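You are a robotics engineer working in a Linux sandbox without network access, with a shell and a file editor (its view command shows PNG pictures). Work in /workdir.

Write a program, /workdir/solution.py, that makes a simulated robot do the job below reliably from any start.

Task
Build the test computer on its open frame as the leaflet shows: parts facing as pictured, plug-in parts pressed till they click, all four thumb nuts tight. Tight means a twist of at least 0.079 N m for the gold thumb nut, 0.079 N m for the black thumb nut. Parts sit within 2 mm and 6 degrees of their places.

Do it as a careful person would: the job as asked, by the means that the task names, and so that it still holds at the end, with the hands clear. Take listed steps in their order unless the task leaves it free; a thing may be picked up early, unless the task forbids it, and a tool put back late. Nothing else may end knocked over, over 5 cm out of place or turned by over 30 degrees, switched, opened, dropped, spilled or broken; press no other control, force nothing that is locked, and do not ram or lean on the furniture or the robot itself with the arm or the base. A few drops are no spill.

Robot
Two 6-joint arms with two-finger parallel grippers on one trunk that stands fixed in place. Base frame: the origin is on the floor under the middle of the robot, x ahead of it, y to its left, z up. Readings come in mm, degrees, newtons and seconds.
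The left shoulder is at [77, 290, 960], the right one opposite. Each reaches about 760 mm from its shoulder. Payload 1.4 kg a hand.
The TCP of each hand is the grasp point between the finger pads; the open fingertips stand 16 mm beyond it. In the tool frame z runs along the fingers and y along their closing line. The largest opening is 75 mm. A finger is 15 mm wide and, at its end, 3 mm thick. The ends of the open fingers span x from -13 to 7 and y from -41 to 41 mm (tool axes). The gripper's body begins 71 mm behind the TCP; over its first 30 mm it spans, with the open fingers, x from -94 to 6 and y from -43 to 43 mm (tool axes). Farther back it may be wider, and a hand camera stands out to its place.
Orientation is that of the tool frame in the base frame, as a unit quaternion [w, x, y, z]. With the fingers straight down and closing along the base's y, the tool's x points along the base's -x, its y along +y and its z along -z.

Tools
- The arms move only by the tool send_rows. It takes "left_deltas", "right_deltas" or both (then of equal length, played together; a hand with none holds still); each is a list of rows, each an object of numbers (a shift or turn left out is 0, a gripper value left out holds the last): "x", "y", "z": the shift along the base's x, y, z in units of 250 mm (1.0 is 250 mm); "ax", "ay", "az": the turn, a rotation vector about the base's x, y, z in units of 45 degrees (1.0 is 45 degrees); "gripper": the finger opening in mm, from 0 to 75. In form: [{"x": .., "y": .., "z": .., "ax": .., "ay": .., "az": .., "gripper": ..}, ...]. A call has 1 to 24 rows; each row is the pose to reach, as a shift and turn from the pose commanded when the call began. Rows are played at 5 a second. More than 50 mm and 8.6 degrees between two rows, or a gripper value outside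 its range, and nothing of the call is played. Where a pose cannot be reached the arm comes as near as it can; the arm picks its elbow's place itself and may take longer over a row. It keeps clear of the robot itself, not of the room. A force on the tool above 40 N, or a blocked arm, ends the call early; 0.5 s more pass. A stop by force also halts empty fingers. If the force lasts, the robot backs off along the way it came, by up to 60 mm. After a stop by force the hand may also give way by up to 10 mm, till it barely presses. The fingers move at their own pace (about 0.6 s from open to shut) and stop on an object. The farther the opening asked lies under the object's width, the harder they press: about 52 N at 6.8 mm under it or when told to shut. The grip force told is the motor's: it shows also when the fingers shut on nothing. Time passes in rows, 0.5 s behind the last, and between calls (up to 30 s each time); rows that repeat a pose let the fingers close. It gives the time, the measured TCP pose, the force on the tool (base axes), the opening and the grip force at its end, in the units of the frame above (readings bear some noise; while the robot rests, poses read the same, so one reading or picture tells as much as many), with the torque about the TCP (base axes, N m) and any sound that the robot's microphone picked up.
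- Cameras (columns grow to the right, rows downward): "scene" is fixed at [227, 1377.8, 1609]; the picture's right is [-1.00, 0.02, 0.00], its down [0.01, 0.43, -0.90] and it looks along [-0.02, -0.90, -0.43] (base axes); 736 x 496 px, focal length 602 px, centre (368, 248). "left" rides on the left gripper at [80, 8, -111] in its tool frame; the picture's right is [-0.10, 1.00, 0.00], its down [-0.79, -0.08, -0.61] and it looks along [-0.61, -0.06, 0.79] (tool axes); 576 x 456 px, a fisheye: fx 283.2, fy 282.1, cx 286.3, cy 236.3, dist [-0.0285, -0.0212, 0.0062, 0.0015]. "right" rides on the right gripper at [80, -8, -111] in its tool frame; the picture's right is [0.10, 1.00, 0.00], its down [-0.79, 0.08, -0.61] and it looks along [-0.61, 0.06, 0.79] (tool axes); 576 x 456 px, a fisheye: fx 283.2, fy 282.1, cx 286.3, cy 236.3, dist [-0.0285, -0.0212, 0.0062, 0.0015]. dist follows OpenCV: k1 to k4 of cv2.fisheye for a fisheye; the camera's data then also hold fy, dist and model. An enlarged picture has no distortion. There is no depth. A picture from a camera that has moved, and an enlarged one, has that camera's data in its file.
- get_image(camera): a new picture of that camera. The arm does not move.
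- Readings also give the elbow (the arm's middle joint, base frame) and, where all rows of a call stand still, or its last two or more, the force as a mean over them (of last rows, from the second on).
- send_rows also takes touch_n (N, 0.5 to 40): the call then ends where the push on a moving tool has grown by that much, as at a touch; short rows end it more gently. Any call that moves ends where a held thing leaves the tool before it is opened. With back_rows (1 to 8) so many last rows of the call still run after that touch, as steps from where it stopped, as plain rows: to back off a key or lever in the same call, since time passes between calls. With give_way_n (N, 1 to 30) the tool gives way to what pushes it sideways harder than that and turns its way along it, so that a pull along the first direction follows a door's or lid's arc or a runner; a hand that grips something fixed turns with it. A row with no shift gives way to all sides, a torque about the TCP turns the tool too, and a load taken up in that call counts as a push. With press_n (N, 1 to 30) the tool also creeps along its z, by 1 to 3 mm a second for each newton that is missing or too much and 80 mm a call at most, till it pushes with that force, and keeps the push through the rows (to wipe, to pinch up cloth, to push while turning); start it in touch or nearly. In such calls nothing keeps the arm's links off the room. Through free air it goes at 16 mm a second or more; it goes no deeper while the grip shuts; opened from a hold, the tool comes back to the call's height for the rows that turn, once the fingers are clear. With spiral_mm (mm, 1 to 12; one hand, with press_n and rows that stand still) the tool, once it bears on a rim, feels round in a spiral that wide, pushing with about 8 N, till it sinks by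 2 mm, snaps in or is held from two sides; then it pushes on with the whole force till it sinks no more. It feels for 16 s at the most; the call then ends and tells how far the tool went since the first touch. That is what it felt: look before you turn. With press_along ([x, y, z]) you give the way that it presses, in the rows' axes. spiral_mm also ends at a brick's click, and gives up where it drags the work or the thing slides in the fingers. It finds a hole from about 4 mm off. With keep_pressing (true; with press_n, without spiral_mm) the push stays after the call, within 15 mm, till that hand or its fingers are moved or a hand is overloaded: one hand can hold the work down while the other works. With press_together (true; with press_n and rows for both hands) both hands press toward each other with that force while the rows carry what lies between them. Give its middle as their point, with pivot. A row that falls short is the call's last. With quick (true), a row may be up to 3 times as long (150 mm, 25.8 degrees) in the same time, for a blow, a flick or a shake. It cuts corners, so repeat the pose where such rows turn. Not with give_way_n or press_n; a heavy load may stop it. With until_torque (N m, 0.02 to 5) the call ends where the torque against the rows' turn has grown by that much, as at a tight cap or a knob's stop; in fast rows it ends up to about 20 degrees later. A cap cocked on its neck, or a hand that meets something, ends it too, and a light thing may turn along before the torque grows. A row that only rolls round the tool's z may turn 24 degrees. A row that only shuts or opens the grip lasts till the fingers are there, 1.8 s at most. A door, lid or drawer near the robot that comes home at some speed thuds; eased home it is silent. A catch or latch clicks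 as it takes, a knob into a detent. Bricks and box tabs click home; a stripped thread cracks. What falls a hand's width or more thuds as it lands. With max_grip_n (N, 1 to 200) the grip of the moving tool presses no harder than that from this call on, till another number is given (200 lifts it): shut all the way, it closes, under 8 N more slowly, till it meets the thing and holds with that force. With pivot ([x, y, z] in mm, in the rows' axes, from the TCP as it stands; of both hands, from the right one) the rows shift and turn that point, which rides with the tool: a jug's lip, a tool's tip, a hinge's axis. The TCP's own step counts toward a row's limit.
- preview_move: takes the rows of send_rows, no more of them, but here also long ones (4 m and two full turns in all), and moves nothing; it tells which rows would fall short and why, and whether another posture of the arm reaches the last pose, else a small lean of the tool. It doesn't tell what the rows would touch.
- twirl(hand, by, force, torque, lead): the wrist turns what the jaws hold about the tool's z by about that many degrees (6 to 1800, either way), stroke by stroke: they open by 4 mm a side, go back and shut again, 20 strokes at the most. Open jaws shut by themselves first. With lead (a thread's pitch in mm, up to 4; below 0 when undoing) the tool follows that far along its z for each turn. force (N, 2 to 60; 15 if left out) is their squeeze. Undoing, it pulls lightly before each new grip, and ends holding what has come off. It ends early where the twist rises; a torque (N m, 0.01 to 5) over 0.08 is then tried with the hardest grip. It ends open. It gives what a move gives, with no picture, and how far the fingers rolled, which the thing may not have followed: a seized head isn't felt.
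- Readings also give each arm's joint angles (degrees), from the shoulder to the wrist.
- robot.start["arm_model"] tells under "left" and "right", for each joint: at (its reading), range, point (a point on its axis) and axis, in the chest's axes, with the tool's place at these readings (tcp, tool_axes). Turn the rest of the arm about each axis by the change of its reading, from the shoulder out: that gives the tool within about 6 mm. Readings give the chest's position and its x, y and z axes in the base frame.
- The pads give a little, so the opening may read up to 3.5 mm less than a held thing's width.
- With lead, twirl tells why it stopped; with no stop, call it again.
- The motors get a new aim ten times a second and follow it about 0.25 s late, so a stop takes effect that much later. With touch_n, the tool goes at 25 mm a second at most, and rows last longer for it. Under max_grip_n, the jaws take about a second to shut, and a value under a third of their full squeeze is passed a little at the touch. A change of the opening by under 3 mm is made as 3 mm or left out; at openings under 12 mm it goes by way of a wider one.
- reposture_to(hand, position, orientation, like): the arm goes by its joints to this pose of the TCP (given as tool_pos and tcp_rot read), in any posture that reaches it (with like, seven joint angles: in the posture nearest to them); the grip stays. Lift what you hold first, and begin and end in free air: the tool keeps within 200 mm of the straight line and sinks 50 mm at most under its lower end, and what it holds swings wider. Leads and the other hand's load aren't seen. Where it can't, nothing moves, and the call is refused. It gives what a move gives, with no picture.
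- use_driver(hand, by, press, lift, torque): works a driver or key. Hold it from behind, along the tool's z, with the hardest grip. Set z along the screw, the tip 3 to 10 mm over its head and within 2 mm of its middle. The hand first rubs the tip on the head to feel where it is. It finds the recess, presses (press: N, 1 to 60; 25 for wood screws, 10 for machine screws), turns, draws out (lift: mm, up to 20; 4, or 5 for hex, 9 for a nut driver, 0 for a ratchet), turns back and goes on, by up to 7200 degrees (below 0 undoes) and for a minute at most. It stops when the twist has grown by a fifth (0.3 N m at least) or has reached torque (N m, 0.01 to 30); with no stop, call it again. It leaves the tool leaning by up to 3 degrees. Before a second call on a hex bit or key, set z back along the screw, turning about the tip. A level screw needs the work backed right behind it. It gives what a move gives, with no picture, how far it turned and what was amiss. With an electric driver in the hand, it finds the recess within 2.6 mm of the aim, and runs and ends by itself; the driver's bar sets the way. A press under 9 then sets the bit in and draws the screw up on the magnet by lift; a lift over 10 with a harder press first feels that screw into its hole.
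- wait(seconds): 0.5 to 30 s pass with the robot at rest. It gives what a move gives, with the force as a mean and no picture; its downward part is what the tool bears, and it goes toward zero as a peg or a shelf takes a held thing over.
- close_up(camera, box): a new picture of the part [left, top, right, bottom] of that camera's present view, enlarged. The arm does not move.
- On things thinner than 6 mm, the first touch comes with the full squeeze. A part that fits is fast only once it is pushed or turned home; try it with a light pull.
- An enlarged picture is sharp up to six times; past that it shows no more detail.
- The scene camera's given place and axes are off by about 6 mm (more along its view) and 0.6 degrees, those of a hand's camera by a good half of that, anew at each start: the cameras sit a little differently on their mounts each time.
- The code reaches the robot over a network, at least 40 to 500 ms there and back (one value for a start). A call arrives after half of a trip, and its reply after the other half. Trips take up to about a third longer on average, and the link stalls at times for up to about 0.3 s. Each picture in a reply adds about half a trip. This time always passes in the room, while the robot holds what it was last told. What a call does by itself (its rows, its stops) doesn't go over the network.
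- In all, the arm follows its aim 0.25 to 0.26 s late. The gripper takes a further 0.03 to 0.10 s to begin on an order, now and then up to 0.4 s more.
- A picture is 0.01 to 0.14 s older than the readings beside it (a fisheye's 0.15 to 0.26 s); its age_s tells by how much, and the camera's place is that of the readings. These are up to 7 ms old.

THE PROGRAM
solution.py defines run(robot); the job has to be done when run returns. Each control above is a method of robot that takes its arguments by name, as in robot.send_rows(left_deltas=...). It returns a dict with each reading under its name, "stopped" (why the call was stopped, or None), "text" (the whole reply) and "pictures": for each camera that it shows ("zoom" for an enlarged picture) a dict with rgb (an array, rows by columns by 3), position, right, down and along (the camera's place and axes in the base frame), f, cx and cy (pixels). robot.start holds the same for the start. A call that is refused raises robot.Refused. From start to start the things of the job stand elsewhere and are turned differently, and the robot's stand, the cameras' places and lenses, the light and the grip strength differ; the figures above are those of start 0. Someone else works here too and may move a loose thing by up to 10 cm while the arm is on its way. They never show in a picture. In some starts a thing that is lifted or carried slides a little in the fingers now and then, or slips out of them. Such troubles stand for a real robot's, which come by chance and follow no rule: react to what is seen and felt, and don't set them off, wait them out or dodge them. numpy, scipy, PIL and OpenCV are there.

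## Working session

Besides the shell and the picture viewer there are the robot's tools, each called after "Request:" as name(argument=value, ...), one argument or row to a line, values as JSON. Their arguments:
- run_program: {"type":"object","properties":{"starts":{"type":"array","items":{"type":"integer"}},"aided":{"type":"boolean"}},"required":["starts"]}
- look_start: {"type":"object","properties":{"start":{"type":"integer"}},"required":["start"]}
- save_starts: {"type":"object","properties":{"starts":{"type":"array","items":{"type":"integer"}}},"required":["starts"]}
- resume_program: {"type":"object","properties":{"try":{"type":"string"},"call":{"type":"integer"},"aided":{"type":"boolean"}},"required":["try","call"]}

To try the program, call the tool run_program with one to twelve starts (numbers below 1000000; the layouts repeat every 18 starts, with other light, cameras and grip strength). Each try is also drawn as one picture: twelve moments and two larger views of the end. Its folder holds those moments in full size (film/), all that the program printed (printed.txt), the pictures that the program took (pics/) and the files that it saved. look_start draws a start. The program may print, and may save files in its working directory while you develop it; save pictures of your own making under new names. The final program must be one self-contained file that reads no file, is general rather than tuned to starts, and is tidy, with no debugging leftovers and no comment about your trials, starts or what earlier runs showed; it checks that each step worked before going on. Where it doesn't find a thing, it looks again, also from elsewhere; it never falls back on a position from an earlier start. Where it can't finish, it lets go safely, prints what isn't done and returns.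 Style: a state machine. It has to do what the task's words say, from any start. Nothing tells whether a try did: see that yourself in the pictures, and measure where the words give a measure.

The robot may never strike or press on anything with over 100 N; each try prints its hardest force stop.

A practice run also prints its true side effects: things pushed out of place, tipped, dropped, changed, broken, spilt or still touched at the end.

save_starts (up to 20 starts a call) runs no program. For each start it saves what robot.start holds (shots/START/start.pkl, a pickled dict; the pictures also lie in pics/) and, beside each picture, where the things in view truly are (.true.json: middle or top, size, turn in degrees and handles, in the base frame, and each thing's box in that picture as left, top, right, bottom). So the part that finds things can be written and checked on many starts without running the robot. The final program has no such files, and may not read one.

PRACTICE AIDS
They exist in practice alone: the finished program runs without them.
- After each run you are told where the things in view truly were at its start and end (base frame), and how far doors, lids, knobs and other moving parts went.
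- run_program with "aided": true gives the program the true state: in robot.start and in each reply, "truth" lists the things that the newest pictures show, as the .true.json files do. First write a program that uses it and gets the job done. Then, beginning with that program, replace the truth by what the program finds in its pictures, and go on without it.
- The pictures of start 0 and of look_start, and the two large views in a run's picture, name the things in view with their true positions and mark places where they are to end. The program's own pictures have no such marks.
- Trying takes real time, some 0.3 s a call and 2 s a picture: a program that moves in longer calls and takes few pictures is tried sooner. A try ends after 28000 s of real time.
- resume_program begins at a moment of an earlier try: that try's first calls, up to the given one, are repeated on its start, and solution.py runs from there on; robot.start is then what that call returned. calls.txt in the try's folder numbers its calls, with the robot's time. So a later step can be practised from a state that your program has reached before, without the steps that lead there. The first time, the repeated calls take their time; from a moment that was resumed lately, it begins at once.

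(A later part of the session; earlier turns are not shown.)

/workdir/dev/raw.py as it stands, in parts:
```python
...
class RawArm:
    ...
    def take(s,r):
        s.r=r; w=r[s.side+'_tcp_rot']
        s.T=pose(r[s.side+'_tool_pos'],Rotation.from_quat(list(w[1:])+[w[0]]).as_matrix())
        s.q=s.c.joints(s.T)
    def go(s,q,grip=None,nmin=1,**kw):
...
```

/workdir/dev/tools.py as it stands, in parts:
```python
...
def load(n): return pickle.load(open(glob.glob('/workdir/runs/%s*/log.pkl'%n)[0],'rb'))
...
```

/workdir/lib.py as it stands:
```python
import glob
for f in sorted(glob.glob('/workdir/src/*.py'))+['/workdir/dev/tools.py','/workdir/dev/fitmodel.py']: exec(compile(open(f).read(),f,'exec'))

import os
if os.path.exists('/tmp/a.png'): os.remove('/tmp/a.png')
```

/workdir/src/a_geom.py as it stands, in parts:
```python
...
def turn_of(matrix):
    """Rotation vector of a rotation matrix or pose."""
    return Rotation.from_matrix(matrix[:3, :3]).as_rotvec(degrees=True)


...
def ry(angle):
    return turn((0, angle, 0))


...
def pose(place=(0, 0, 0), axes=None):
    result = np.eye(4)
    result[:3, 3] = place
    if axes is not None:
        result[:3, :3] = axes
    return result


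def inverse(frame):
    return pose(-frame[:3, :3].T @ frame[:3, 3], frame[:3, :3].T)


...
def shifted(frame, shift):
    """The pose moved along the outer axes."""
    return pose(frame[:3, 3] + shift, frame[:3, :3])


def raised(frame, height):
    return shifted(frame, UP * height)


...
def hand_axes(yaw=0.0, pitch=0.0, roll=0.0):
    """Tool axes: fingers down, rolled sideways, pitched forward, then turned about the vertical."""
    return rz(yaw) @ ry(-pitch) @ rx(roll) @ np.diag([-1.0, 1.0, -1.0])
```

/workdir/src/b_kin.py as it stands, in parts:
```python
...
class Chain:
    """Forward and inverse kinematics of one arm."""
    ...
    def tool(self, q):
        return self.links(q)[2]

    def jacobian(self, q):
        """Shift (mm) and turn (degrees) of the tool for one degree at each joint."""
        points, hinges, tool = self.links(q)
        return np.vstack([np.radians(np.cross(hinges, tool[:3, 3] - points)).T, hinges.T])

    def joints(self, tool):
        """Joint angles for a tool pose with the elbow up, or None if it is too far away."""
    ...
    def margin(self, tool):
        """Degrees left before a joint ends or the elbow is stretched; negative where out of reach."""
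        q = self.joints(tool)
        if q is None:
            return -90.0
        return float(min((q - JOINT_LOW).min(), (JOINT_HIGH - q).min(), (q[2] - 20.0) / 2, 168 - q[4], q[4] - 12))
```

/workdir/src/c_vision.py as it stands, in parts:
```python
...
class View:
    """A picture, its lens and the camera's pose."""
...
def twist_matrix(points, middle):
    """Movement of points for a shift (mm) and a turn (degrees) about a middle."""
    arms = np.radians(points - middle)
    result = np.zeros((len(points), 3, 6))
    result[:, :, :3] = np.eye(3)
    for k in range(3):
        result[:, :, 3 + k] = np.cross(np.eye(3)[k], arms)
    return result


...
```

View /tmp/layouts.png

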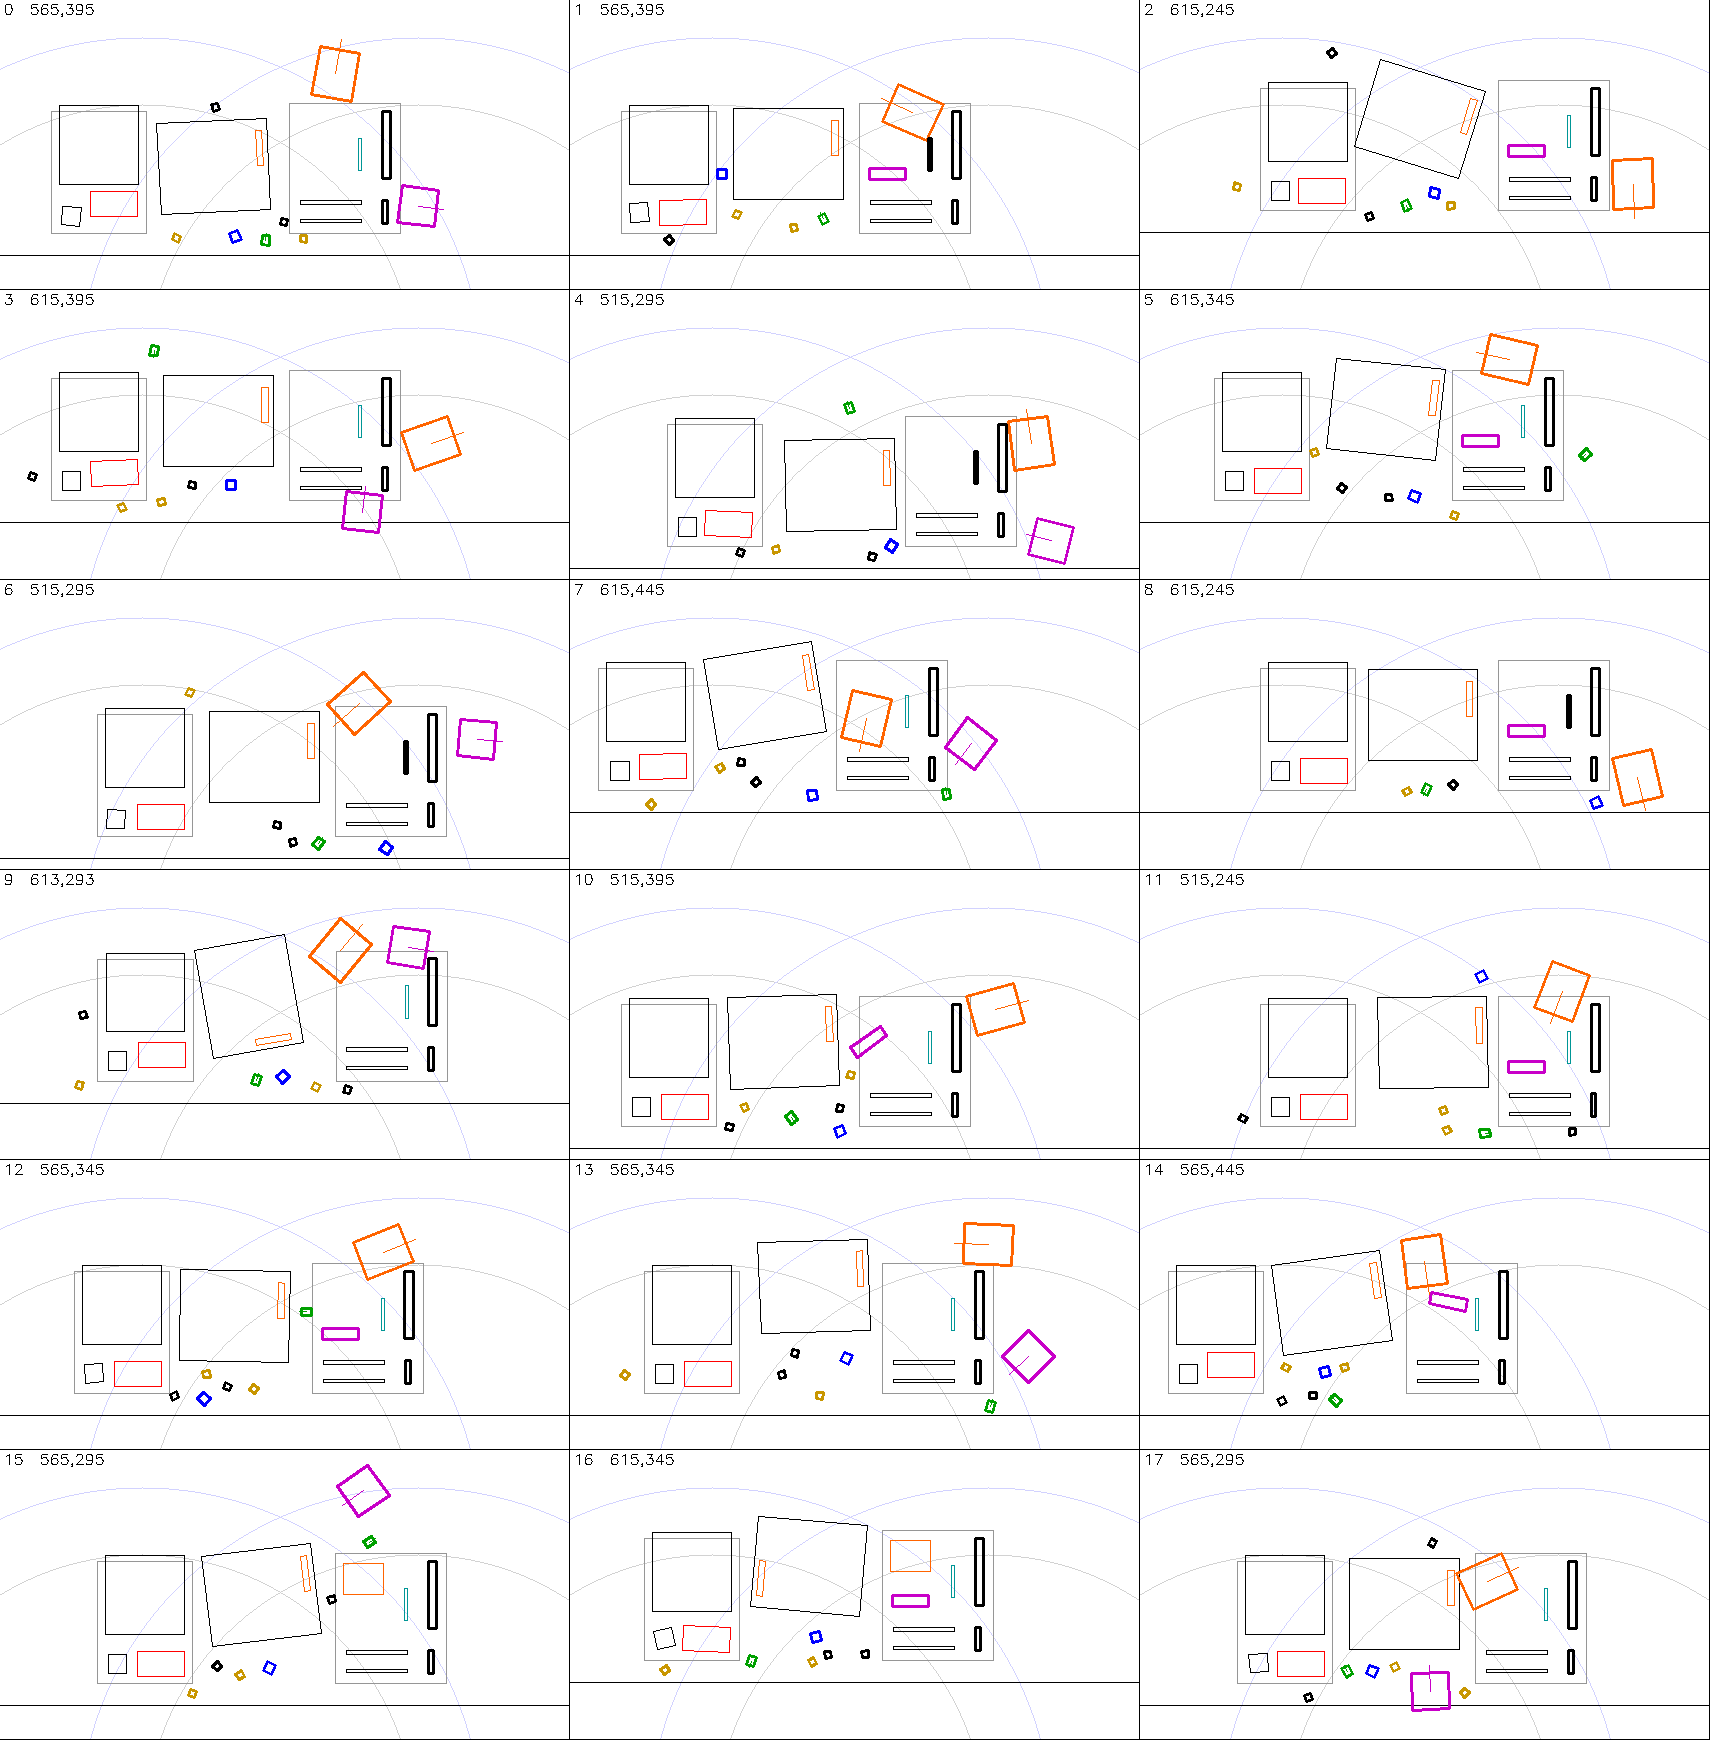

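```bash
cd /workdir && cat > dev/x1.py <<'EOF'

def play(robot,arms,paths,**kw):
    args={}
    for A,path in zip(arms,paths):
        B=A.c.tool(A.aim)
        args[A.side+'_deltas']=[dict(zip(('x','y','z','ax','ay','az'),map(float,np.r_[(T[:3,3]-B[:3,3])/250,turn_of(T[:3,:3]@B[:3,:3].T)/45]))) for T in map(A.c.tool,path)]
    r=robot.send_rows(**args,**kw)
    if r['stopped']: print('!!',r['stopped'])
    for A,path in zip(arms,paths): A.take(r); A.aim=np.array(path[-1])
    return r
def run(robot):
    np.set_printoptions(precision=2,suppress=True,linewidth=200)
    rng=np.random.default_rng(0)
    arms=[RawArm(robot,'left'),RawArm(robot,'right')]
    out=[]
    for place in ((450,200),(560,160)):
        q0=[]
        for A in arms:
            T=pose((place[0],place[1]*A.c.mirror,880),hand_axes(-20*A.c.mirror)); q=A.c.joints(T); A.go(q); q0.append(q)
        B=np.array([.25,.85,.8,.65,.5,.35])
        for method in ('back4','back8','back2','dither3','dither2','desc'):
            for k in range(8):
                qs=[q+rng.normal(0,.25,6) for q in q0]; paths=[]
                for A,q in zip(arms,qs):
                    down=np.linalg.solve(A.c.jacobian(q),[0,0,-1,0,0,0.]); sg=np.where(abs(down)>1e-3,np.sign(down),1)
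                    if method.startswith('back'):
                        n=int(method[4:]); b=sg*(2*B+.8)
                        p=[q-b]*3+[q-b*(1-(i+1)/n) for i in range(n)]
                    elif method.startswith('dither'):
                        n=int(method[6:]); m=22//n
                        p=[q+sg*B*(-1)**i*(2.0-1.5*i/(m-1)) for i in range(m) for j in range(n)]+[q]
                    else:
                        b=down*30; b[[0,4,5]]=2*B[[0,4,5]]+.8
                        p=[q-b]*3+[q-b*(1-(i+1)/8) for i in range(8)]
                    paths.append(p)
                play(robot,arms,paths)
                e=[A.q-q for A,q in zip(arms,qs)]
                play(robot,arms,[[q] for q in qs])
                e2=[A.q-q for A,q in zip(arms,qs)]
                out.append((place,method,qs,e,e2))
            for i,A in enumerate(arms):
                E=np.array([o[3][i] for o in out[-8:]]); E2=np.array([o[4][i] for o in out[-8:]]); J=A.c.jacobian(q0[i])
                print(place,method,A.side[0],'mean',E.mean(0),'sd',E.std(0),'cart sd',(E@J.T).std(0)[:3],'later',(E2-E).mean(0))
    pickle.dump(out,open('log.pkl','wb'))
    A=arms[0]
    T=pose((380,120,800),hand_axes()); A.go(A.c.joints(raised(T,80)),grip=0)
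    r=robot.reposture_to(hand='left',position=[380,150,830],orientation=[0,0,1,0]); A.take(r); print(r['text']); print(A.q-A.c.joints(pose((380,150,830),hand_axes())))
    r=robot.send_rows(left_deltas=[{'z':-(i+1)*5/250} for i in range(20)],touch_n=8); print(r['text'])
    r=robot.send_rows(left_deltas=[{'z':0}]*3); print(r['text'])
    r=robot.send_rows(left_deltas=[{'z':0}]*10,press_n=10); print(r['text'])
    r=robot.send_rows(left_deltas=[{'z':0}]*3); print(r['text'])
    r=robot.send_rows(left_deltas=[{'z':(i+1)*5/250} for i in range(8)]); print(r['text'])
    try: print(robot.preview_move(left_deltas=[{'x':0.01}])['text'])
    except Exception as e: print(e)
    import os
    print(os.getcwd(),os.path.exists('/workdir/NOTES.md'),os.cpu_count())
EOF
cat src/a_geom.py src/b_kin.py dev/raw.py dev/x1.py > solution.py
```

```text
(no output)
```

Request:
run_program(
  starts=[0],
)

```text
start 0: the program crashed; ended at 199 s after 98 calls; force stops 0; side effects: none; picture: runs/017_start0/film.png
truly, at the start (base frame, mm): open test frame middle [518.0, 145.0, 756.0], turned -87.0 degrees; bare mainboard middle [565.0, 395.0, 776.0], turned -90.0 degrees; desktop processor middle [410.0, 455.0, 758.0], turned -95.0 degrees; contact frame middle [436.0, 363.0, 757.0], turned -90.0 degrees; gold thumb nut middle [363.0, 226.0, 747.0], turned -22.0 degrees; black thumb nut middle [397.0, -7.0, 747.0], turned 172.0 degrees; purple memory module middle [399.0, -110.0, 760.0], turned -90.0 degrees; gold thumb nut middle [361.0, -50.0, 747.0], turned 178.0 degrees; black thumb nut middle [647.0, 142.0, 747.0], turned -165.0 degrees; purple memory module middle [440.0, -110.0, 760.0], turned -90.0 degrees; chipset heat sink middle [366.0, 99.0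, 749.0], turned 111.0 degrees; start button module middle [358.0, 32.0, 748.0], turned 87.0 degrees; plug-in power module middle [420.0, -227.0, 763.0], turned -90.0 degrees; tower cooler middle [720.0, -120.0, 767.0], turned 80.0 degrees; cooler fan middle [432.0, -299.0, 755.0], turned -7.0 degrees; slim graphics card middle [565.0, -230.0, 783.0], turned -90.0 degrees
truly, at the end (base frame, mm): open test frame middle [518.0, 145.0, 756.0], turned -87.0 degrees; bare mainboard middle [565.0, 395.0, 776.0], turned -90.0 degrees; desktop processor middle [410.0, 455.0, 758.0], turned -95.0 degrees; contact frame middle [436.0, 363.0, 757.0], turned -90.0 degrees; gold thumb nut middle [363.0, 226.0, 747.0], turned -22.0 degrees; black thumb nut middle [397.0, -7.0, 747.0], turned 172.0 degrees; purple memory module middle [399.0, -110.0, 760.0], turned -90.0 degrees; gold thumb nut middle [361.0, -50.0, 747.0], turned 178.0 degrees; black thumb nut middle [647.0, 142.0, 747.0], turned -165.0 degrees; purple memory module middle [440.0, -110.0, 760.0], turned -90.0 degrees; chipset heat sink middle [366.0, 99.0, 749.0], turned 111.0 degrees; start button module middle [358.0, 32.0, 748.0], turned 87.0 degrees; plug-in power module middle [420.0, -227.0, 763.0], turned -90.0 degrees; tower cooler middle [720.0, -120.0, 767.0], turned 80.0 degrees; cooler fan middle [432.0, -299.0, 755.0], turned -7.0 degrees; slim graphics card middle [565.0, -230.0, 783.0], turned -90.0 degrees
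0) back4 r mean [-0.54 -1.08  0.34 -0.39 -1.18 -0.56] sd [0.07 0.22 0.21 0.2  0.09 0.11] cart sd [0.46 0.32 0.96] later [ 0.01 -0.02  0.04 -0.02 -0.    0.  ]
(450, 200) back8 l mean [-0.48 -0.71 -0.    0.06 -1.   -0.58] sd [0.07 0.12 0.13 0.12 0.1  0.18] cart sd [0.68 0.51 0.77] later [ 0.03 -0.02  0.03 -0.04  0.02  0.01]
(450, 200) back8 r mean [-0.51 -1.22  0.66 -0.61 -1.1  -0.64] sd [0.08 0.16 0.26 0.23 0.12 0.15] cart sd [0.59 0.39 0.51] later [ 0.01 -0.    0.01 -0.01 -0.   -0.01]
(450, 200) back2 l mean [-0.5  -0.85  0.09 -0.05 -0.91 -0.54] sd [0.06 0.27 0.29 0.31 0.08 0.08] cart sd [0.66 0.32 1.12] later [ 0.    0.09  0.01  0.05 -0.04  0.  ]
(450, 200) back2 r mean [-0.55 -1.15  0.54 -0.47 -1.   -0.46] sd [0.09 0.21 0.37 0.27 0.09 0.14] cart sd [0.76 0.41 0.68] later [ 0.   -0.    0.05 -0.05 -0.03 -0.01]
(450, 200) dither3 l mean [-0.22  0.13  0.01  0.08 -0.61 -0.36] sd [0.1  0.19 0.22 0.11 0.14 0.11] cart sd [1.08 0.52 1.01] later [ 0.02  0.02 -0.02  0.02  0.03 -0.01]
(450, 200) dither3 r mean [-0.17 -0.45  0.94 -0.67 -0.66 -0.21] sd [0.06 0.19 0.29 0.16 0.06 0.15] cart sd [0.88 0.46 1.04] later [-0.03  0.02 -0.03  0.02  0.01 -0.02]
(450, 200) dither2 l mean [-0.21 -0.08  0.29 -0.07 -0.6  -0.33] sd [0.04 0.23 0.35 0.32 0.13 0.1 ] cart sd [0.47 0.31 1.6 ] later [-0.    0.01 -0.01  0.01 -0.    0.01]
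(450, 200) dither2 r mean [-0.27 -0.39  0.98 -0.73 -0.68 -0.25] sd [0.06 0.24 0.31 0.21 0.09 0.1 ] cart sd [0.57 0.51 0.78] later [ 0.01  0.01 -0.02  0.01 -0.    0.01]
(450, 200) desc l mean [-0.51 -0.35 -0.45  0.37 -1.12 -0.7 ] sd [0.09 0.18 0.31 0.23 0.14 0.14] cart sd [0.6  0.38 1.19] later [ 0.01 -0.01  0.04 -0.01  0.01 -0.01]
(450, 200) desc r mean [-0.51 -0.76  0.39 -0.29 -1.13 -0.58] sd [0.11 0.15 0.25 0.19 0.16 0.12] cart sd [0.69 0.41 1.44] later [-0.   -0.02  0.07 -0.06 -0.01  0.  ]
Traceback (most recent call last):
  File "solution.py", line 238, in run
    T=pose((place[0],place[1]*A.c.mirror,880),hand_axes(-20*A.c.mirror)); q=A.c.joints(T); A.go(q); q0.append(q)
                                                                                           ~~~~^^^
  File "solution.py", line 184, in go
    P=[s.c.tool(q0+(q-q0)*x) for x in f]
                    ~^~~
TypeError: unsupported operand type(s) for -: 'NoneType' and 'float'
```

```bash
cd /workdir && head -3 runs/017_start0/printed.txt; python3 - <<'EOF'
exec(open('lib.py').read())
np.set_printoptions(precision=3)
L=load('013_start0')
e=L[5]; print(e['read']); print({k:v for k,v in e['pic'].items() if k!='rgb'})
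for side in ('left','right'):
    c=Chain(side); D=[];C=[]
    for e in L:
        if e['side']!=side: continue
        j=np.array(e['read'][side+'_joint angles'])[[0,1,3,4,5,6]]
        D.append(e['q']-j)
        rel=inverse(e['T'])@View(e['pic']).read
        C.append(np.r_[rel[:3,3],turn_of(rel)])
    D=np.array(D); print(D.mean(0),D.std(0)); C=np.array(C); print(C.mean(0),C.std(0))
print(L[5]['read']['left_joint angles'] if 'left_joint angles' in L[5]['read'] else '',L[5]['q'])
EOF
```

```text
(450, 200) back4 l mean [-0.56 -0.84  0.03  0.12 -1.02 -0.68] sd [0.1  0.13 0.25 0.11 0.13 0.15] cart sd [0.71 0.63 0.66] later [ 0.01  0.05 -0.03  0.03 -0.02 -0.  ]
(450, 200) back4 r mean [-0.54 -1.08  0.34 -0.39 -1.18 -0.56] sd [0.07 0.22 0.21 0.2  0.09 0.11] cart sd [0.46 0.32 0.96] later [ 0.01 -0.02  0.04 -0.02 -0.    0.  ]
(450, 200) back8 l mean [-0.48 -0.71 -0.    0.06 -1.   -0.58] sd [0.07 0.12 0.13 0.12 0.1  0.18] cart sd [0.68 0.51 0.77] later [ 0.03 -0.02  0.03 -0.04  0.02  0.01]Traceback (most recent call last):
  File "<stdin>", line 4, in <module>
IndexError: tuple index out of range
```

```bash
cd /workdir && python3 - <<'EOF'
exec(open('lib.py').read())
np.set_printoptions(precision=3)
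L=load('013_start0')[0]
e=L[5]; print(e['read']); print({k:v for k,v in e['pic'].items() if k!='rgb'})
for side in ('left','right'):
    c=Chain(side); D=[];C=[];F=[]
    for e in L:
        if e['side']!=side: continue
        j=np.array(e['read'][side+'_joint angles'])[[0,1,3,4,5,6]]
        D.append(e['q']-j)
        rel=inverse(e['T'])@View(e['pic']).read
        C.append(np.r_[rel[:3,3],turn_of(rel)])
        rel=inverse(c.tool(j))@View(e['pic']).read
        F.append(np.r_[rel[:3,3],turn_of(rel)])
    for D in (D,C,F): D=np.array(D); print(D.mean(0),D.std(0))
EOF
```

```text
Traceback (most recent call last):
  File "<stdin>", line 4, in <module>
KeyError: 5
```

```bash
cd /workdir && python3 - <<'EOF'
exec(open('lib.py').read())
np.set_printoptions(precision=3)
L=load('013_start0'); print([type(x) for x in L], L[0].keys() if isinstance(L[0],dict) else '')
L=[x for x in L if isinstance(x,list) and isinstance(x[0],dict)][0]
e=L[5]; print(e['read']); print({k:v for k,v in e['pic'].items() if k!='rgb'})
for side in ('left','right'):
    c=Chain(side); D=[];C=[];F=[]
    for e in L:
        if e['side']!=side: continue
        j=np.array(e['read'][side+'_joint angles'])[[0,1,3,4,5,6]]
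        D.append(e['q']-j)
        rel=inverse(e['T'])@View(e['pic']).read
        C.append(np.r_[rel[:3,3],turn_of(rel)])
        rel=inverse(c.tool(j))@View(e['pic']).read
        F.append(np.r_[rel[:3,3],turn_of(rel)])
    for D in (D,C,F): D=np.array(D); print(D.mean(0),D.std(0))
EOF
```

```text
[<class 'dict'>, <class 'list'>] dict_keys(['stopped', 'text', 't', 'left_tool_pos', 'left_tcp_rot', 'left_ft_force', 'left_moment', 'left_gripper_width', 'left_gripper_force', 'left_joint angles', 'left_elbow', 'right_tool_pos', 'right_tcp_rot', 'right_ft_force', 'right_moment', 'right_gripper_width', 'right_gripper_force', 'right_joint angles', 'right_elbow', 'chest position', 'chest axes', 'truth', 'pictures', 'arm_model'])
{'left_tool_pos': [444.6, 86.1, 998.9], 'left_tcp_rot': [0.35, 0.409, 0.84, -0.068], 'left_ft_force': [0.1, 1.0, -0.6], 'left_moment': [-0.05, 0.02, 0.0], 'left_gripper_width': 75.0, 'left_gripper_force': 0.1, 'left_joint angles': [29.2, 8.5, 0.0, 98.4, 31.5, 85.0, -20.7], 'left_elbow': [112.1, 271.0, 1221.2], "left joints allow a turn about the tool's z of": [100.0, -140.0]}
{'position': array([ 357.3,  187.4, 1031.8]), 'right': array([0.771, 0.591, 0.235]), 'down': array([-0.051, -0.31 ,  0.949]), 'along': array([ 0.634, -0.744, -0.209]), 'f': 283.2, 'cx': 286.3, 'cy': 236.3, 'fy': 282.1, 'dist': array([-0.029, -0.021,  0.006,  0.002]), 'model': 'fisheye', 'age_s': 0.233}
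[-0.005 -0.003  0.011 -0.023 -0.01  -0.017] [0.037 0.064 0.095 0.08  0.069 0.063]
[  80.388    8.106 -111.202  -28.457  -31.367   91.797] [0.282 0.322 0.244 0.068 0.072 0.049]
[  80.432    8.151 -111.194  -28.434  -31.374   91.804] [0.318 0.262 0.322 0.072 0.061 0.052]
[-0.001 -0.009  0.025 -0.003 -0.004  0.011] [0.031 0.072 0.083 0.077 0.052 0.045]
[  80.024   -7.834 -110.665  -30.572  -27.721   81.101] [0.247 0.406 0.209 0.058 0.048 0.057]
[  80.066   -7.798 -110.647  -30.57   -27.725   81.108] [0.273 0.375 0.219 0.042 0.046 0.051]
```

```bash
cd /workdir && python3 - <<'EOF'
s=open('dev/x1.py').read()
i=s.index("    out=[]"); j=s.index("    A=arms[0]")
s=s[:i]+s[j:]
s=s.replace("print(r['text'])","pr(r)").replace("def run(robot):","""def pr(r):
    print('---',r['stopped'],'|'.join(l for l in r['text'].split('\\n') if not l.startswith(('right','chest','left_elbow','left joints','left_joint'))))
def run(robot):""").replace("380,150","330,150").replace("(380,120,800)","(340,120,800)").replace("    import os","""    for k in range(3):
        r=robot.send_rows(left_deltas=[{'z':-(i+1)*2/250} for i in range(24)],touch_n=5); pr(r)
        r=robot.send_rows(left_deltas=[{'z':(i+1)*5/250} for i in range(4)]); pr(r)
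    import os""")
open('dev/x2.py','w').write(s)
EOF
cat src/a_geom.py src/b_kin.py dev/raw.py dev/x2.py | sed 's/330,150/345,160/g' > solution.py
```

```text
(no output)
```

Request:
run_program(
  starts=[0],
)

```text
start 0: the program ran to its end; ended at 30 s after 14 calls; force stops 0; side effects: none; picture: runs/018_start0/film.png
truly, at the start (base frame, mm): open test frame middle [518.0, 145.0, 756.0], turned -87.0 degrees; bare mainboard middle [565.0, 395.0, 776.0], turned -90.0 degrees; desktop processor middle [410.0, 455.0, 758.0], turned -95.0 degrees; contact frame middle [436.0, 363.0, 757.0], turned -90.0 degrees; gold thumb nut middle [363.0, 226.0, 747.0], turned -22.0 degrees; black thumb nut middle [397.0, -7.0, 747.0], turned 172.0 degrees; purple memory module middle [399.0, -110.0, 760.0], turned -90.0 degrees; gold thumb nut middle [361.0, -50.0, 747.0], turned 178.0 degrees; black thumb nut middle [647.0, 142.0, 747.0], turned -165.0 degrees; purple memory module middle [440.0, -110.0, 760.0], turned -90.0 degrees; chipset heat sink middle [366.0, 99.0, 749.0], turned 111.0 degrees; start button module middle [358.0, 32.0, 748.0], turned 87.0 degrees; plug-in power module middle [420.0, -227.0, 763.0], turned -90.0 degrees; tower cooler middle [720.0, -120.0, 767.0], turned 80.0 degrees; cooler fan middle [432.0, -299.0, 755.0], turned -7.0 degrees; slim graphics card middle [565.0, -230.0, 783.0], turned -90.0 degrees
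truly, at the end (base frame, mm): open test frame middle [518.0, 145.0, 756.0], turned -87.0 degrees; bare mainboard middle [565.0, 395.0, 776.0], turned -90.0 degrees; desktop processor middle [410.0, 455.0, 758.0], turned -95.0 degrees; contact frame middle [436.0, 363.0, 757.0], turned -90.0 degrees; gold thumb nut middle [363.0, 226.0, 747.0], turned -22.0 degrees; black thumb nut middle [397.0, -7.0, 747.0], turned 172.0 degrees; purple memory module middle [399.0, -110.0, 760.0], turned -90.0 degrees; gold thumb nut middle [361.0, -50.0, 747.0], turned 178.0 degrees; black thumb nut middle [647.0, 142.0, 747.0], turned -165.0 degrees; purple memory module middle [440.0, -110.0, 760.0], turned -90.0 degrees; chipset heat sink middle [366.0, 99.0, 749.0], turned 111.0 degrees; start button module middle [358.0, 32.0, 748.0], turned 87.0 degrees; plug-in power module middle [420.0, -227.0, 763.0], turned -90.0 degrees; tower cooler middle [720.0, -120.0, 767.0], turned 80.0 degrees; cooler fan middle [432.0, -299.0, 755.0], turned -7.0 degrees; slim graphics card middle [565.0, -230.0, 783.0], turned -90.0 degrees
th: 0.0|left_gripper_force: 39.9
--- None t: 14.2|left_tool_pos: [342.7, 159.1, 772.3]|left_tcp_rot: [-0.002, 0.001, 1.0, 0.0]|left_ft_force: [-0.8, 0.5, -0.3]|left_moment: [0.05, -0.01, 0.01]|left_gripper_width: 0.0|left_gripper_force: 39.4
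every row is in reach
--- stopped in row 16 (left hand): the force on the tool changed by as much as was asked; the commanded pose now lies on the row's line, as far along as the tool got t: 18.1|left_tool_pos: [349.8, 156.2, 756.0]|left_tcp_rot: [0.011, 0.0, 1.0, -0.005]|left_ft_force: [0.2, 0.2, 0.5]|left_moment: [0.0, 0.02, 0.01]|left_gripper_width: 0.0|left_gripper_force: 39.6|stopped in row 16 (left hand): the force on the tool changed by as much as was asked; the commanded pose now lies on the row's line, as far along as the tool got
--- None t: 19.5|left_tool_pos: [345.8, 157.4, 770.3]|left_tcp_rot: [0.003, 0.001, 1.0, -0.002]|left_ft_force: [0.7, -0.3, -0.6]|left_moment: [-0.03, 0.01, -0.01]|left_gripper_width: 0.0|left_gripper_force: 40.3
--- stopped in row 15 (left hand): the force on the tool changed by as much as was asked; the commanded pose now lies on the row's line, as far along as the tool got t: 23.0|left_tool_pos: [352.2, 155.1, 756.1]|left_tcp_rot: [0.016, 0.001, 1.0, -0.007]|left_ft_force: [1.0, -1.3, 1.3]|left_moment: [0.02, 0.02, -0.01]|left_gripper_width: 0.0|left_gripper_force: 39.7|stopped in row 15 (left hand): the force on the tool changed by as much as was asked; the commanded pose now lies on the row's line, as far along as the tool got
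--- None t: 24.4|left_tool_pos: [345.7, 157.9, 770.4]|left_tcp_rot: [0.004, 0.001, 1.0, -0.003]|left_ft_force: [-0.8, 0.3, -0.9]|left_moment: [0.02, -0.02, -0.01]|left_gripper_width: 0.0|left_gripper_force: 40.1
--- stopped in row 15 (left hand): the force on the tool changed by as much as was asked; the commanded pose now lies on the row's line, as far along as the tool got t: 28.1|left_tool_pos: [352.1, 155.2, 756.2]|left_tcp_rot: [0.017, 0.0, 1.0, -0.008]|left_ft_force: [0.0, 0.1, 0.6]|left_moment: [0.0, 0.0, 0.0]|left_gripper_width: 0.0|left_gripper_force: 40.2|stopped in row 15 (left hand): the force on the tool changed by as much as was asked; the commanded pose now lies on the row's line, as far along as the tool got
--- None t: 29.5|left_tool_pos: [345.7, 158.1, 769.5]|left_tcp_rot: [0.004, 0.0, 1.0, -0.003]|left_ft_force: [-0.2, 0.2, 0.7]|left_moment: [0.0, 0.0, 0.01]|left_gripper_width: 0.0|left_gripper_force: 39.8
/workdir/runs/018_start0 True 2
```

```bash
cd /workdir && cat runs/018_start0/printed.txt
```

```text
--- None t: 2.5|left_tool_pos: [347.3, 157.3, 833.1]|left_tcp_rot: [0.006, 0.0, 1.0, -0.003]|left_ft_force: [-0.3, 0.2, -0.1]|left_moment: [0.0, 0.04, 0.03]|left_gripper_width: 0.0|left_gripper_force: 40.0
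[ 0.23 -0.39 -0.34 -0.04 -0.04  0.23]
--- stopped in row 19 (left hand): the force on the tool changed by as much as was asked; the commanded pose now lies on the row's line, as far along as the tool got t: 7.0|left_tool_pos: [345.9, 158.0, 756.4]|left_tcp_rot: [0.004, 0.0, 1.0, -0.002]|left_ft_force: [-0.9, -0.4, 0.0]|left_moment: [0.03, 0.01, 0.05]|left_gripper_width: 0.0|left_gripper_force: 40.3|stopped in row 19 (left hand): the force on the tool changed by as much as was asked; the commanded pose now lies on the row's line, as far along as the tool got
--- None t: 8.2|left_tool_pos: [346.2, 157.9, 756.3]|left_tcp_rot: [0.005, 0.0, 1.0, -0.002]|left_ft_force: [0.7, -0.1, -0.5]|left_mean force: [0.15, -0.07, 0.24]|left_moment: [0.03, 0.01, 0.01]|left_gripper_width: 0.0|left_gripper_force: 40.0
--- None t: 10.8|left_tool_pos: [347.5, 157.3, 754.6]|left_tcp_rot: [0.007, 0.0, 1.0, -0.003]|left_ft_force: [-1.1, 0.7, 9.0]|left_mean force: [-1.2, 0.69, 7.8]|left_moment: [0.04, -0.04, 0.01]|left_gripper_width: 0.0|left_gripper_force: 40.2
--- None t: 12.0|left_tool_pos: [347.5, 157.3, 754.6]|left_tcp_rot: [0.007, 0.0, 1.0, -0.003]|left_ft_force: [-2.1, 0.9, 8.3]|left_mean force: [-1.9, 0.48, 9.71]|left_moment: [0.01, -0.07, -0.02]|left_gripper_width: 0.0|left_gripper_force: 39.9
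--- None t: 14.2|left_tool_pos: [342.7, 159.1, 772.3]|left_tcp_rot: [-0.002, 0.001, 1.0, 0.0]|left_ft_force: [-0.8, 0.5, -0.3]|left_moment: [0.05, -0.01, 0.01]|left_gripper_width: 0.0|left_gripper_force: 39.4
every row is in reach
--- stopped in row 16 (left hand): the force on the tool changed by as much as was asked; the commanded pose now lies on the row's line, as far along as the tool got t: 18.1|left_tool_pos: [349.8, 156.2, 756.0]|left_tcp_rot: [0.011, 0.0, 1.0, -0.005]|left_ft_force: [0.2, 0.2, 0.5]|left_moment: [0.0, 0.02, 0.01]|left_gripper_width: 0.0|left_gripper_force: 39.6|stopped in row 16 (left hand): the force on the tool changed by as much as was asked; the commanded pose now lies on the row's line, as far along as the tool got
--- None t: 19.5|left_tool_pos: [345.8, 157.4, 770.3]|left_tcp_rot: [0.003, 0.001, 1.0, -0.002]|left_ft_force: [0.7, -0.3, -0.6]|left_moment: [-0.03, 0.01, -0.01]|left_gripper_width: 0.0|left_gripper_force: 40.3
--- stopped in row 15 (left hand): the force on the tool changed by as much as was asked; the commanded pose now lies on the row's line, as far along as the tool got t: 23.0|left_tool_pos: [352.2, 155.1, 756.1]|left_tcp_rot: [0.016, 0.001, 1.0, -0.007]|left_ft_force: [1.0, -1.3, 1.3]|left_moment: [0.02, 0.02, -0.01]|left_gripper_width: 0.0|left_gripper_force: 39.7|stopped in row 15 (left hand): the force on the tool changed by as much as was asked; the commanded pose now lies on the row's line, as far along as the tool got
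--- None t: 24.4|left_tool_pos: [345.7, 157.9, 770.4]|left_tcp_rot: [0.004, 0.001, 1.0, -0.003]|left_ft_force: [-0.8, 0.3, -0.9]|left_moment: [0.02, -0.02, -0.01]|left_gripper_width: 0.0|left_gripper_force: 40.1
--- stopped in row 15 (left hand): the force on the tool changed by as much as was asked; the commanded pose now lies on the row's line, as far along as the tool got t: 28.1|left_tool_pos: [352.1, 155.2, 756.2]|left_tcp_rot: [0.017, 0.0, 1.0, -0.008]|left_ft_force: [0.0, 0.1, 0.6]|left_moment: [0.0, 0.0, 0.0]|left_gripper_width: 0.0|left_gripper_force: 40.2|stopped in row 15 (left hand): the force on the tool changed by as much as was asked; the commanded pose now lies on the row's line, as far along as the tool got
--- None t: 29.5|left_tool_pos: [345.7, 158.1, 769.5]|left_tcp_rot: [0.004, 0.0, 1.0, -0.003]|left_ft_force: [-0.2, 0.2, 0.7]|left_moment: [0.0, 0.0, 0.01]|left_gripper_width: 0.0|left_gripper_force: 39.8
/workdir/runs/018_start0 True 2
```

```bash
cd /workdir
python3 - <<'EOF'
exec(open('lib.py').read())
c=Chain('left')
print(c.tool([0,90,20,-20,90,0])[:3].round(2))
for z in (770,870):
  for pitch in (0,10,20,30,45,60):
    row=[]
    for yaw in (0,45,90,110):
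        r=max([r for r in range(300,900,2) if c.margin(pose((60+r,300,z),ry(-pitch)@hand_axes(yaw)))>2] or [0]); row.append(r)
    print(z,pitch,row)
EOF
```

```text
[[  0.     0.     1.   835.05]
 [  0.     1.     0.   300.  ]
 [ -1.     0.     0.   888.59]]
770 0 [486, 498, 528, 544]
770 10 [528, 540, 570, 586]
770 20 [572, 584, 612, 628]
770 30 [614, 624, 652, 664]
770 45 [672, 680, 700, 712]
770 60 [718, 724, 734, 740]
870 0 [464, 476, 506, 522]
870 10 [508, 520, 552, 568]
870 20 [552, 564, 596, 610]
870 30 [596, 608, 638, 652]
870 45 [660, 670, 696, 708]
870 60 [714, 722, 738, 748]
```

```bash
cd /workdir
cat > dev/x3.py <<'EOF'

def pr(r,s='left'):
    print(r['stopped'],r['t'],r[s+'_tool_pos'],r[s+'_tcp_rot'],r[s+'_ft_force'],r[s+'_moment'],r[s+'_gripper_width'],r[s+'_joint angles'],[l for l in r['text'].split('\n') if 'sound' in l or 'heard' in l or 'micro' in l])
def run(robot):
    np.set_printoptions(precision=2,suppress=True,linewidth=200)
    A=RawArm(robot,'left'); R=RawArm(robot,'right')
    A.aim=A.q.copy(); R.aim=R.q.copy()
    R.go(R.c.joints(pose((350,-50,900),hand_axes(60,30))))
    T=pose((435,239,800),hand_axes())
    A.go(A.c.joints(raised(T,60)),grip=50); A.go(A.c.joints(T)); robot.get_image(camera='left')
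    T=raised(T,-33); A.go(A.c.joints(T)); pr(A.r); A.go(A.aim,grip=0,nmin=5); pr(A.r); robot.get_image(camera='left')
    for k in range(12):
        T=shifted(T,(-15,0,0)); A.go(A.c.joints(T),nmin=4); pr(A.r); print('   lag',A.aim-A.q)
        if A.T[0,3]<360: break
    robot.get_image(camera='left')
    A.go(A.q.copy(),nmin=4); pr(A.r); T=A.T.copy()
    for k in range(4):
        T=raised(T,15); A.go(A.c.joints(T),nmin=4); pr(A.r); print('   lag',A.aim-A.q)
    T=raised(T,-60); A.go(A.c.joints(T),nmin=8); A.go(A.aim,grip=50,nmin=5);  A.go(A.c.joints(raised(T,100)))
    T=pose((512,390,820),hand_axes(90)); A.go(A.c.joints(raised(T,40)),grip=55); A.go(A.c.joints(T)); robot.get_image(camera='left')
    r=robot.send_rows(left_deltas=[{'z':-(i+1)*4/250} for i in range(20)],touch_n=3); A.take(r); pr(r)
    r=robot.send_rows(left_deltas=[{'gripper':0}]*5); pr(r); robot.get_image(camera='left')
    for k in range(3):
        r=robot.send_rows(left_deltas=[{'z':(i+1)*4/250} for i in range(5)]); pr(r)
    pr(robot.wait(seconds=1)); robot.get_image(camera='left'); robot.get_image(camera='right');  robot.get_image(camera='scene')
    r=robot.send_rows(left_deltas=[{'z':-(i+1)*4/250} for i in range(15)]); pr(r)
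    r=robot.send_rows(left_deltas=[{'gripper':50}]*5); pr(r)
    r=robot.send_rows(left_deltas=[{'z':(i+1)*10/250} for i in range(8)]); pr(r)
EOF
cat src/a_geom.py src/b_kin.py dev/raw.py dev/x3.py > solution.py
```

```text
(no output)
```

Request:
run_program(
  starts=[0],
)

```text
start 0: the program ran to its end; ended at 63 s after 43 calls; force stops 0; side effects: wpc board nut0 on the floor; picture: runs/019_start0/film.png
truly, at the start (base frame, mm): open test frame middle [518.0, 145.0, 756.0], turned -87.0 degrees; bare mainboard middle [565.0, 395.0, 776.0], turned -90.0 degrees; desktop processor middle [410.0, 455.0, 758.0], turned -95.0 degrees; contact frame middle [436.0, 363.0, 757.0], turned -90.0 degrees; gold thumb nut middle [363.0, 226.0, 747.0], turned -22.0 degrees; black thumb nut middle [397.0, -7.0, 747.0], turned 172.0 degrees; purple memory module middle [399.0, -110.0, 760.0], turned -90.0 degrees; gold thumb nut middle [361.0, -50.0, 747.0], turned 178.0 degrees; black thumb nut middle [647.0, 142.0, 747.0], turned -165.0 degrees; purple memory module middle [440.0, -110.0, 760.0], turned -90.0 degrees; chipset heat sink middle [366.0, 99.0, 749.0], turned 111.0 degrees; start button module middle [358.0, 32.0, 748.0], turned 87.0 degrees; plug-in power module middle [420.0, -227.0, 763.0], turned -90.0 degrees; tower cooler middle [720.0, -120.0, 767.0], turned 80.0 degrees; cooler fan middle [432.0, -299.0, 755.0], turned -7.0 degrees; slim graphics card middle [565.0, -230.0, 783.0], turned -90.0 degrees
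truly, at the end (base frame, mm): open test frame middle [461.0, 152.0, 763.0], turned -72.0 degrees; bare mainboard middle [564.0, 396.0, 776.0], turned -89.0 degrees; desktop processor middle [410.0, 455.0, 758.0], turned -95.0 degrees; contact frame middle [436.0, 363.0, 757.0], turned -90.0 degrees; black thumb nut middle [397.0, -7.0, 747.0], turned 172.0 degrees; purple memory module middle [399.0, -110.0, 760.0], turned -90.0 degrees; gold thumb nut middle [361.0, -50.0, 747.0], turned 178.0 degrees; purple memory module middle [440.0, -110.0, 760.0], turned -90.0 degrees; chipset heat sink middle [365.0, 99.0, 749.0], turned 108.0 degrees; start button module middle [358.0, 32.0, 748.0], turned 87.0 degrees; plug-in power module middle [420.0, -227.0, 763.0], turned -90.0 degrees; tower cooler middle [720.0, -120.0, 767.0], turned 80.0 degrees; cooler fan middle [432.0, -299.0, 755.0], turned -7.0 degrees; slim graphics card middle [565.0, -230.0, 783.0], turned -90.0 degrees; test drive middle [545.0, -173.0, 794.0], turned -90.0 degrees; leaflet middle [849.0, 174.0, 873.0], turned -95.0 degrees
  0.18  2.84 14.3  -0.31 -0.31]
None 26.5 [355.3, 220.8, 774.4] [0.156, -0.002, 0.987, -0.031] [0.6, 0.8, 0.7] [0.08, -0.02, -0.07] 9.0 [13.5, 19.5, 0.0, 134.2, 8.0, 90.7, 13.7] ['heard: thud, thud']
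None 27.9 [355.1, 220.8, 775.6] [0.156, -0.002, 0.987, -0.031] [3.0, -1.7, -6.6] [0.14, 0.04, -0.02] 9.0 [13.5, 19.2, 0.0, 134.1, 8.4, 90.8, 13.6] []
   lag [-0.01 -2.53 -0.93  3.45 -0.   -0.01]
None 29.3 [355.1, 219.9, 789.0] [0.156, -0.001, 0.987, -0.031] [4.1, -3.4, -12.0] [0.15, 0.08, -0.09] 8.8 [13.7, 16.8, 0.0, 133.1, 11.8, 90.8, 13.7] []
   lag [-0.19 -2.67 -1.18  3.84 -0.04 -0.06]
None 30.7 [356.8, 219.9, 803.5] [0.157, -0.002, 0.987, -0.032] [3.3, -1.9, -11.9] [0.11, 0.01, -0.07] 8.8 [13.6, 14.5, 0.0, 131.7, 15.4, 90.7, 13.6] []
   lag [-0.05 -2.75 -1.18  4.06  0.07 -0.06]
None 32.1 [357.4, 218.7, 817.0] [0.156, -0.001, 0.987, -0.034] [4.0, -2.7, -12.7] [0.06, -0.01, -0.05] 8.8 [13.6, 12.5, 0.0, 130.3, 18.8, 90.5, 13.6] []
   lag [-0.11 -2.97 -1.26  4.31  0.31 -0.05]
stopped in row 14 (left hand): the force on the tool changed by as much as was asked; the commanded pose now lies on the row's line, as far along as the tool got 46.1 [513.7, 389.0, 782.4] [0.004, -0.705, 0.709, 0.0] [0.2, -0.6, -0.3] [-0.01, -0.02, 0.01] 55.5 [-16.2, 54.7, 0.0, 69.9, 55.0, 90.3, 73.4] []
None 47.9 [511.9, 388.7, 782.7] [0.0, -0.705, 0.71, 0.001] [0.1, 0.7, 1.2] [-0.01, 0.05, -0.07] 27.0 [-16.3, 54.7, 0.0, 69.8, 55.5, 90.1, 73.3] []
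None 49.6 [505.9, 387.9, 787.3] [-0.012, -0.705, 0.709, 0.009] [-0.3, -0.8, -1.7] [0.02, 0.07, -0.02] 27.0 [-16.4, 54.6, 0.0, 69.1, 58.0, 90.2, 73.3] []
None 51.2 [497.3, 385.8, 799.0] [-0.03, -0.705, 0.709, 0.02] [0.7, 0.1, -4.0] [-0.08, 0.25, 0.02] 27.0 [-16.4, 53.9, 0.0, 67.8, 62.4, 90.4, 73.3] []
None 52.8 [499.4, 386.5, 819.2] [-0.028, -0.705, 0.709, 0.02] [0.0, -0.3, -2.8] [-0.03, 0.27, -0.02] 27.0 [-16.4, 52.7, 0.0, 65.1, 66.1, 90.4, 73.3] []
None 54.4 [499.3, 386.6, 820.4] [-0.028, -0.705, 0.709, 0.02] [0.2, 0.1, -4.0] [-0.07, 0.23, -0.02] 27.0 [-16.4, 52.7, 0.0, 64.9, 66.3, 90.4, 73.3] []
None 58.4 [509.0, 388.7, 784.4] [-0.004, -0.705, 0.709, 0.004] [-0.2, 0.2, -0.4] [-0.07, -0.01, -0.03] 27.0 [-16.4, 54.4, 0.0, 69.9, 56.2, 90.2, 73.3] []
None 60.2 [510.5, 389.3, 784.3] [-0.001, -0.706, 0.708, 0.002] [0.0, -0.7, 0.8] [0.01, -0.02, 0.0] 50.0 [-16.4, 54.4, 0.0, 69.9, 55.9, 90.2, 73.4] []
None 62.5 [508.0, 388.4, 852.2] [-0.009, -0.706, 0.708, 0.007] [0.0, 0.6, 0.5] [-0.03, 0.04, 0.01] 50.0 [-16.4, 50.2, 0.0, 61.9, 69.2, 90.2, 73.5] []
```

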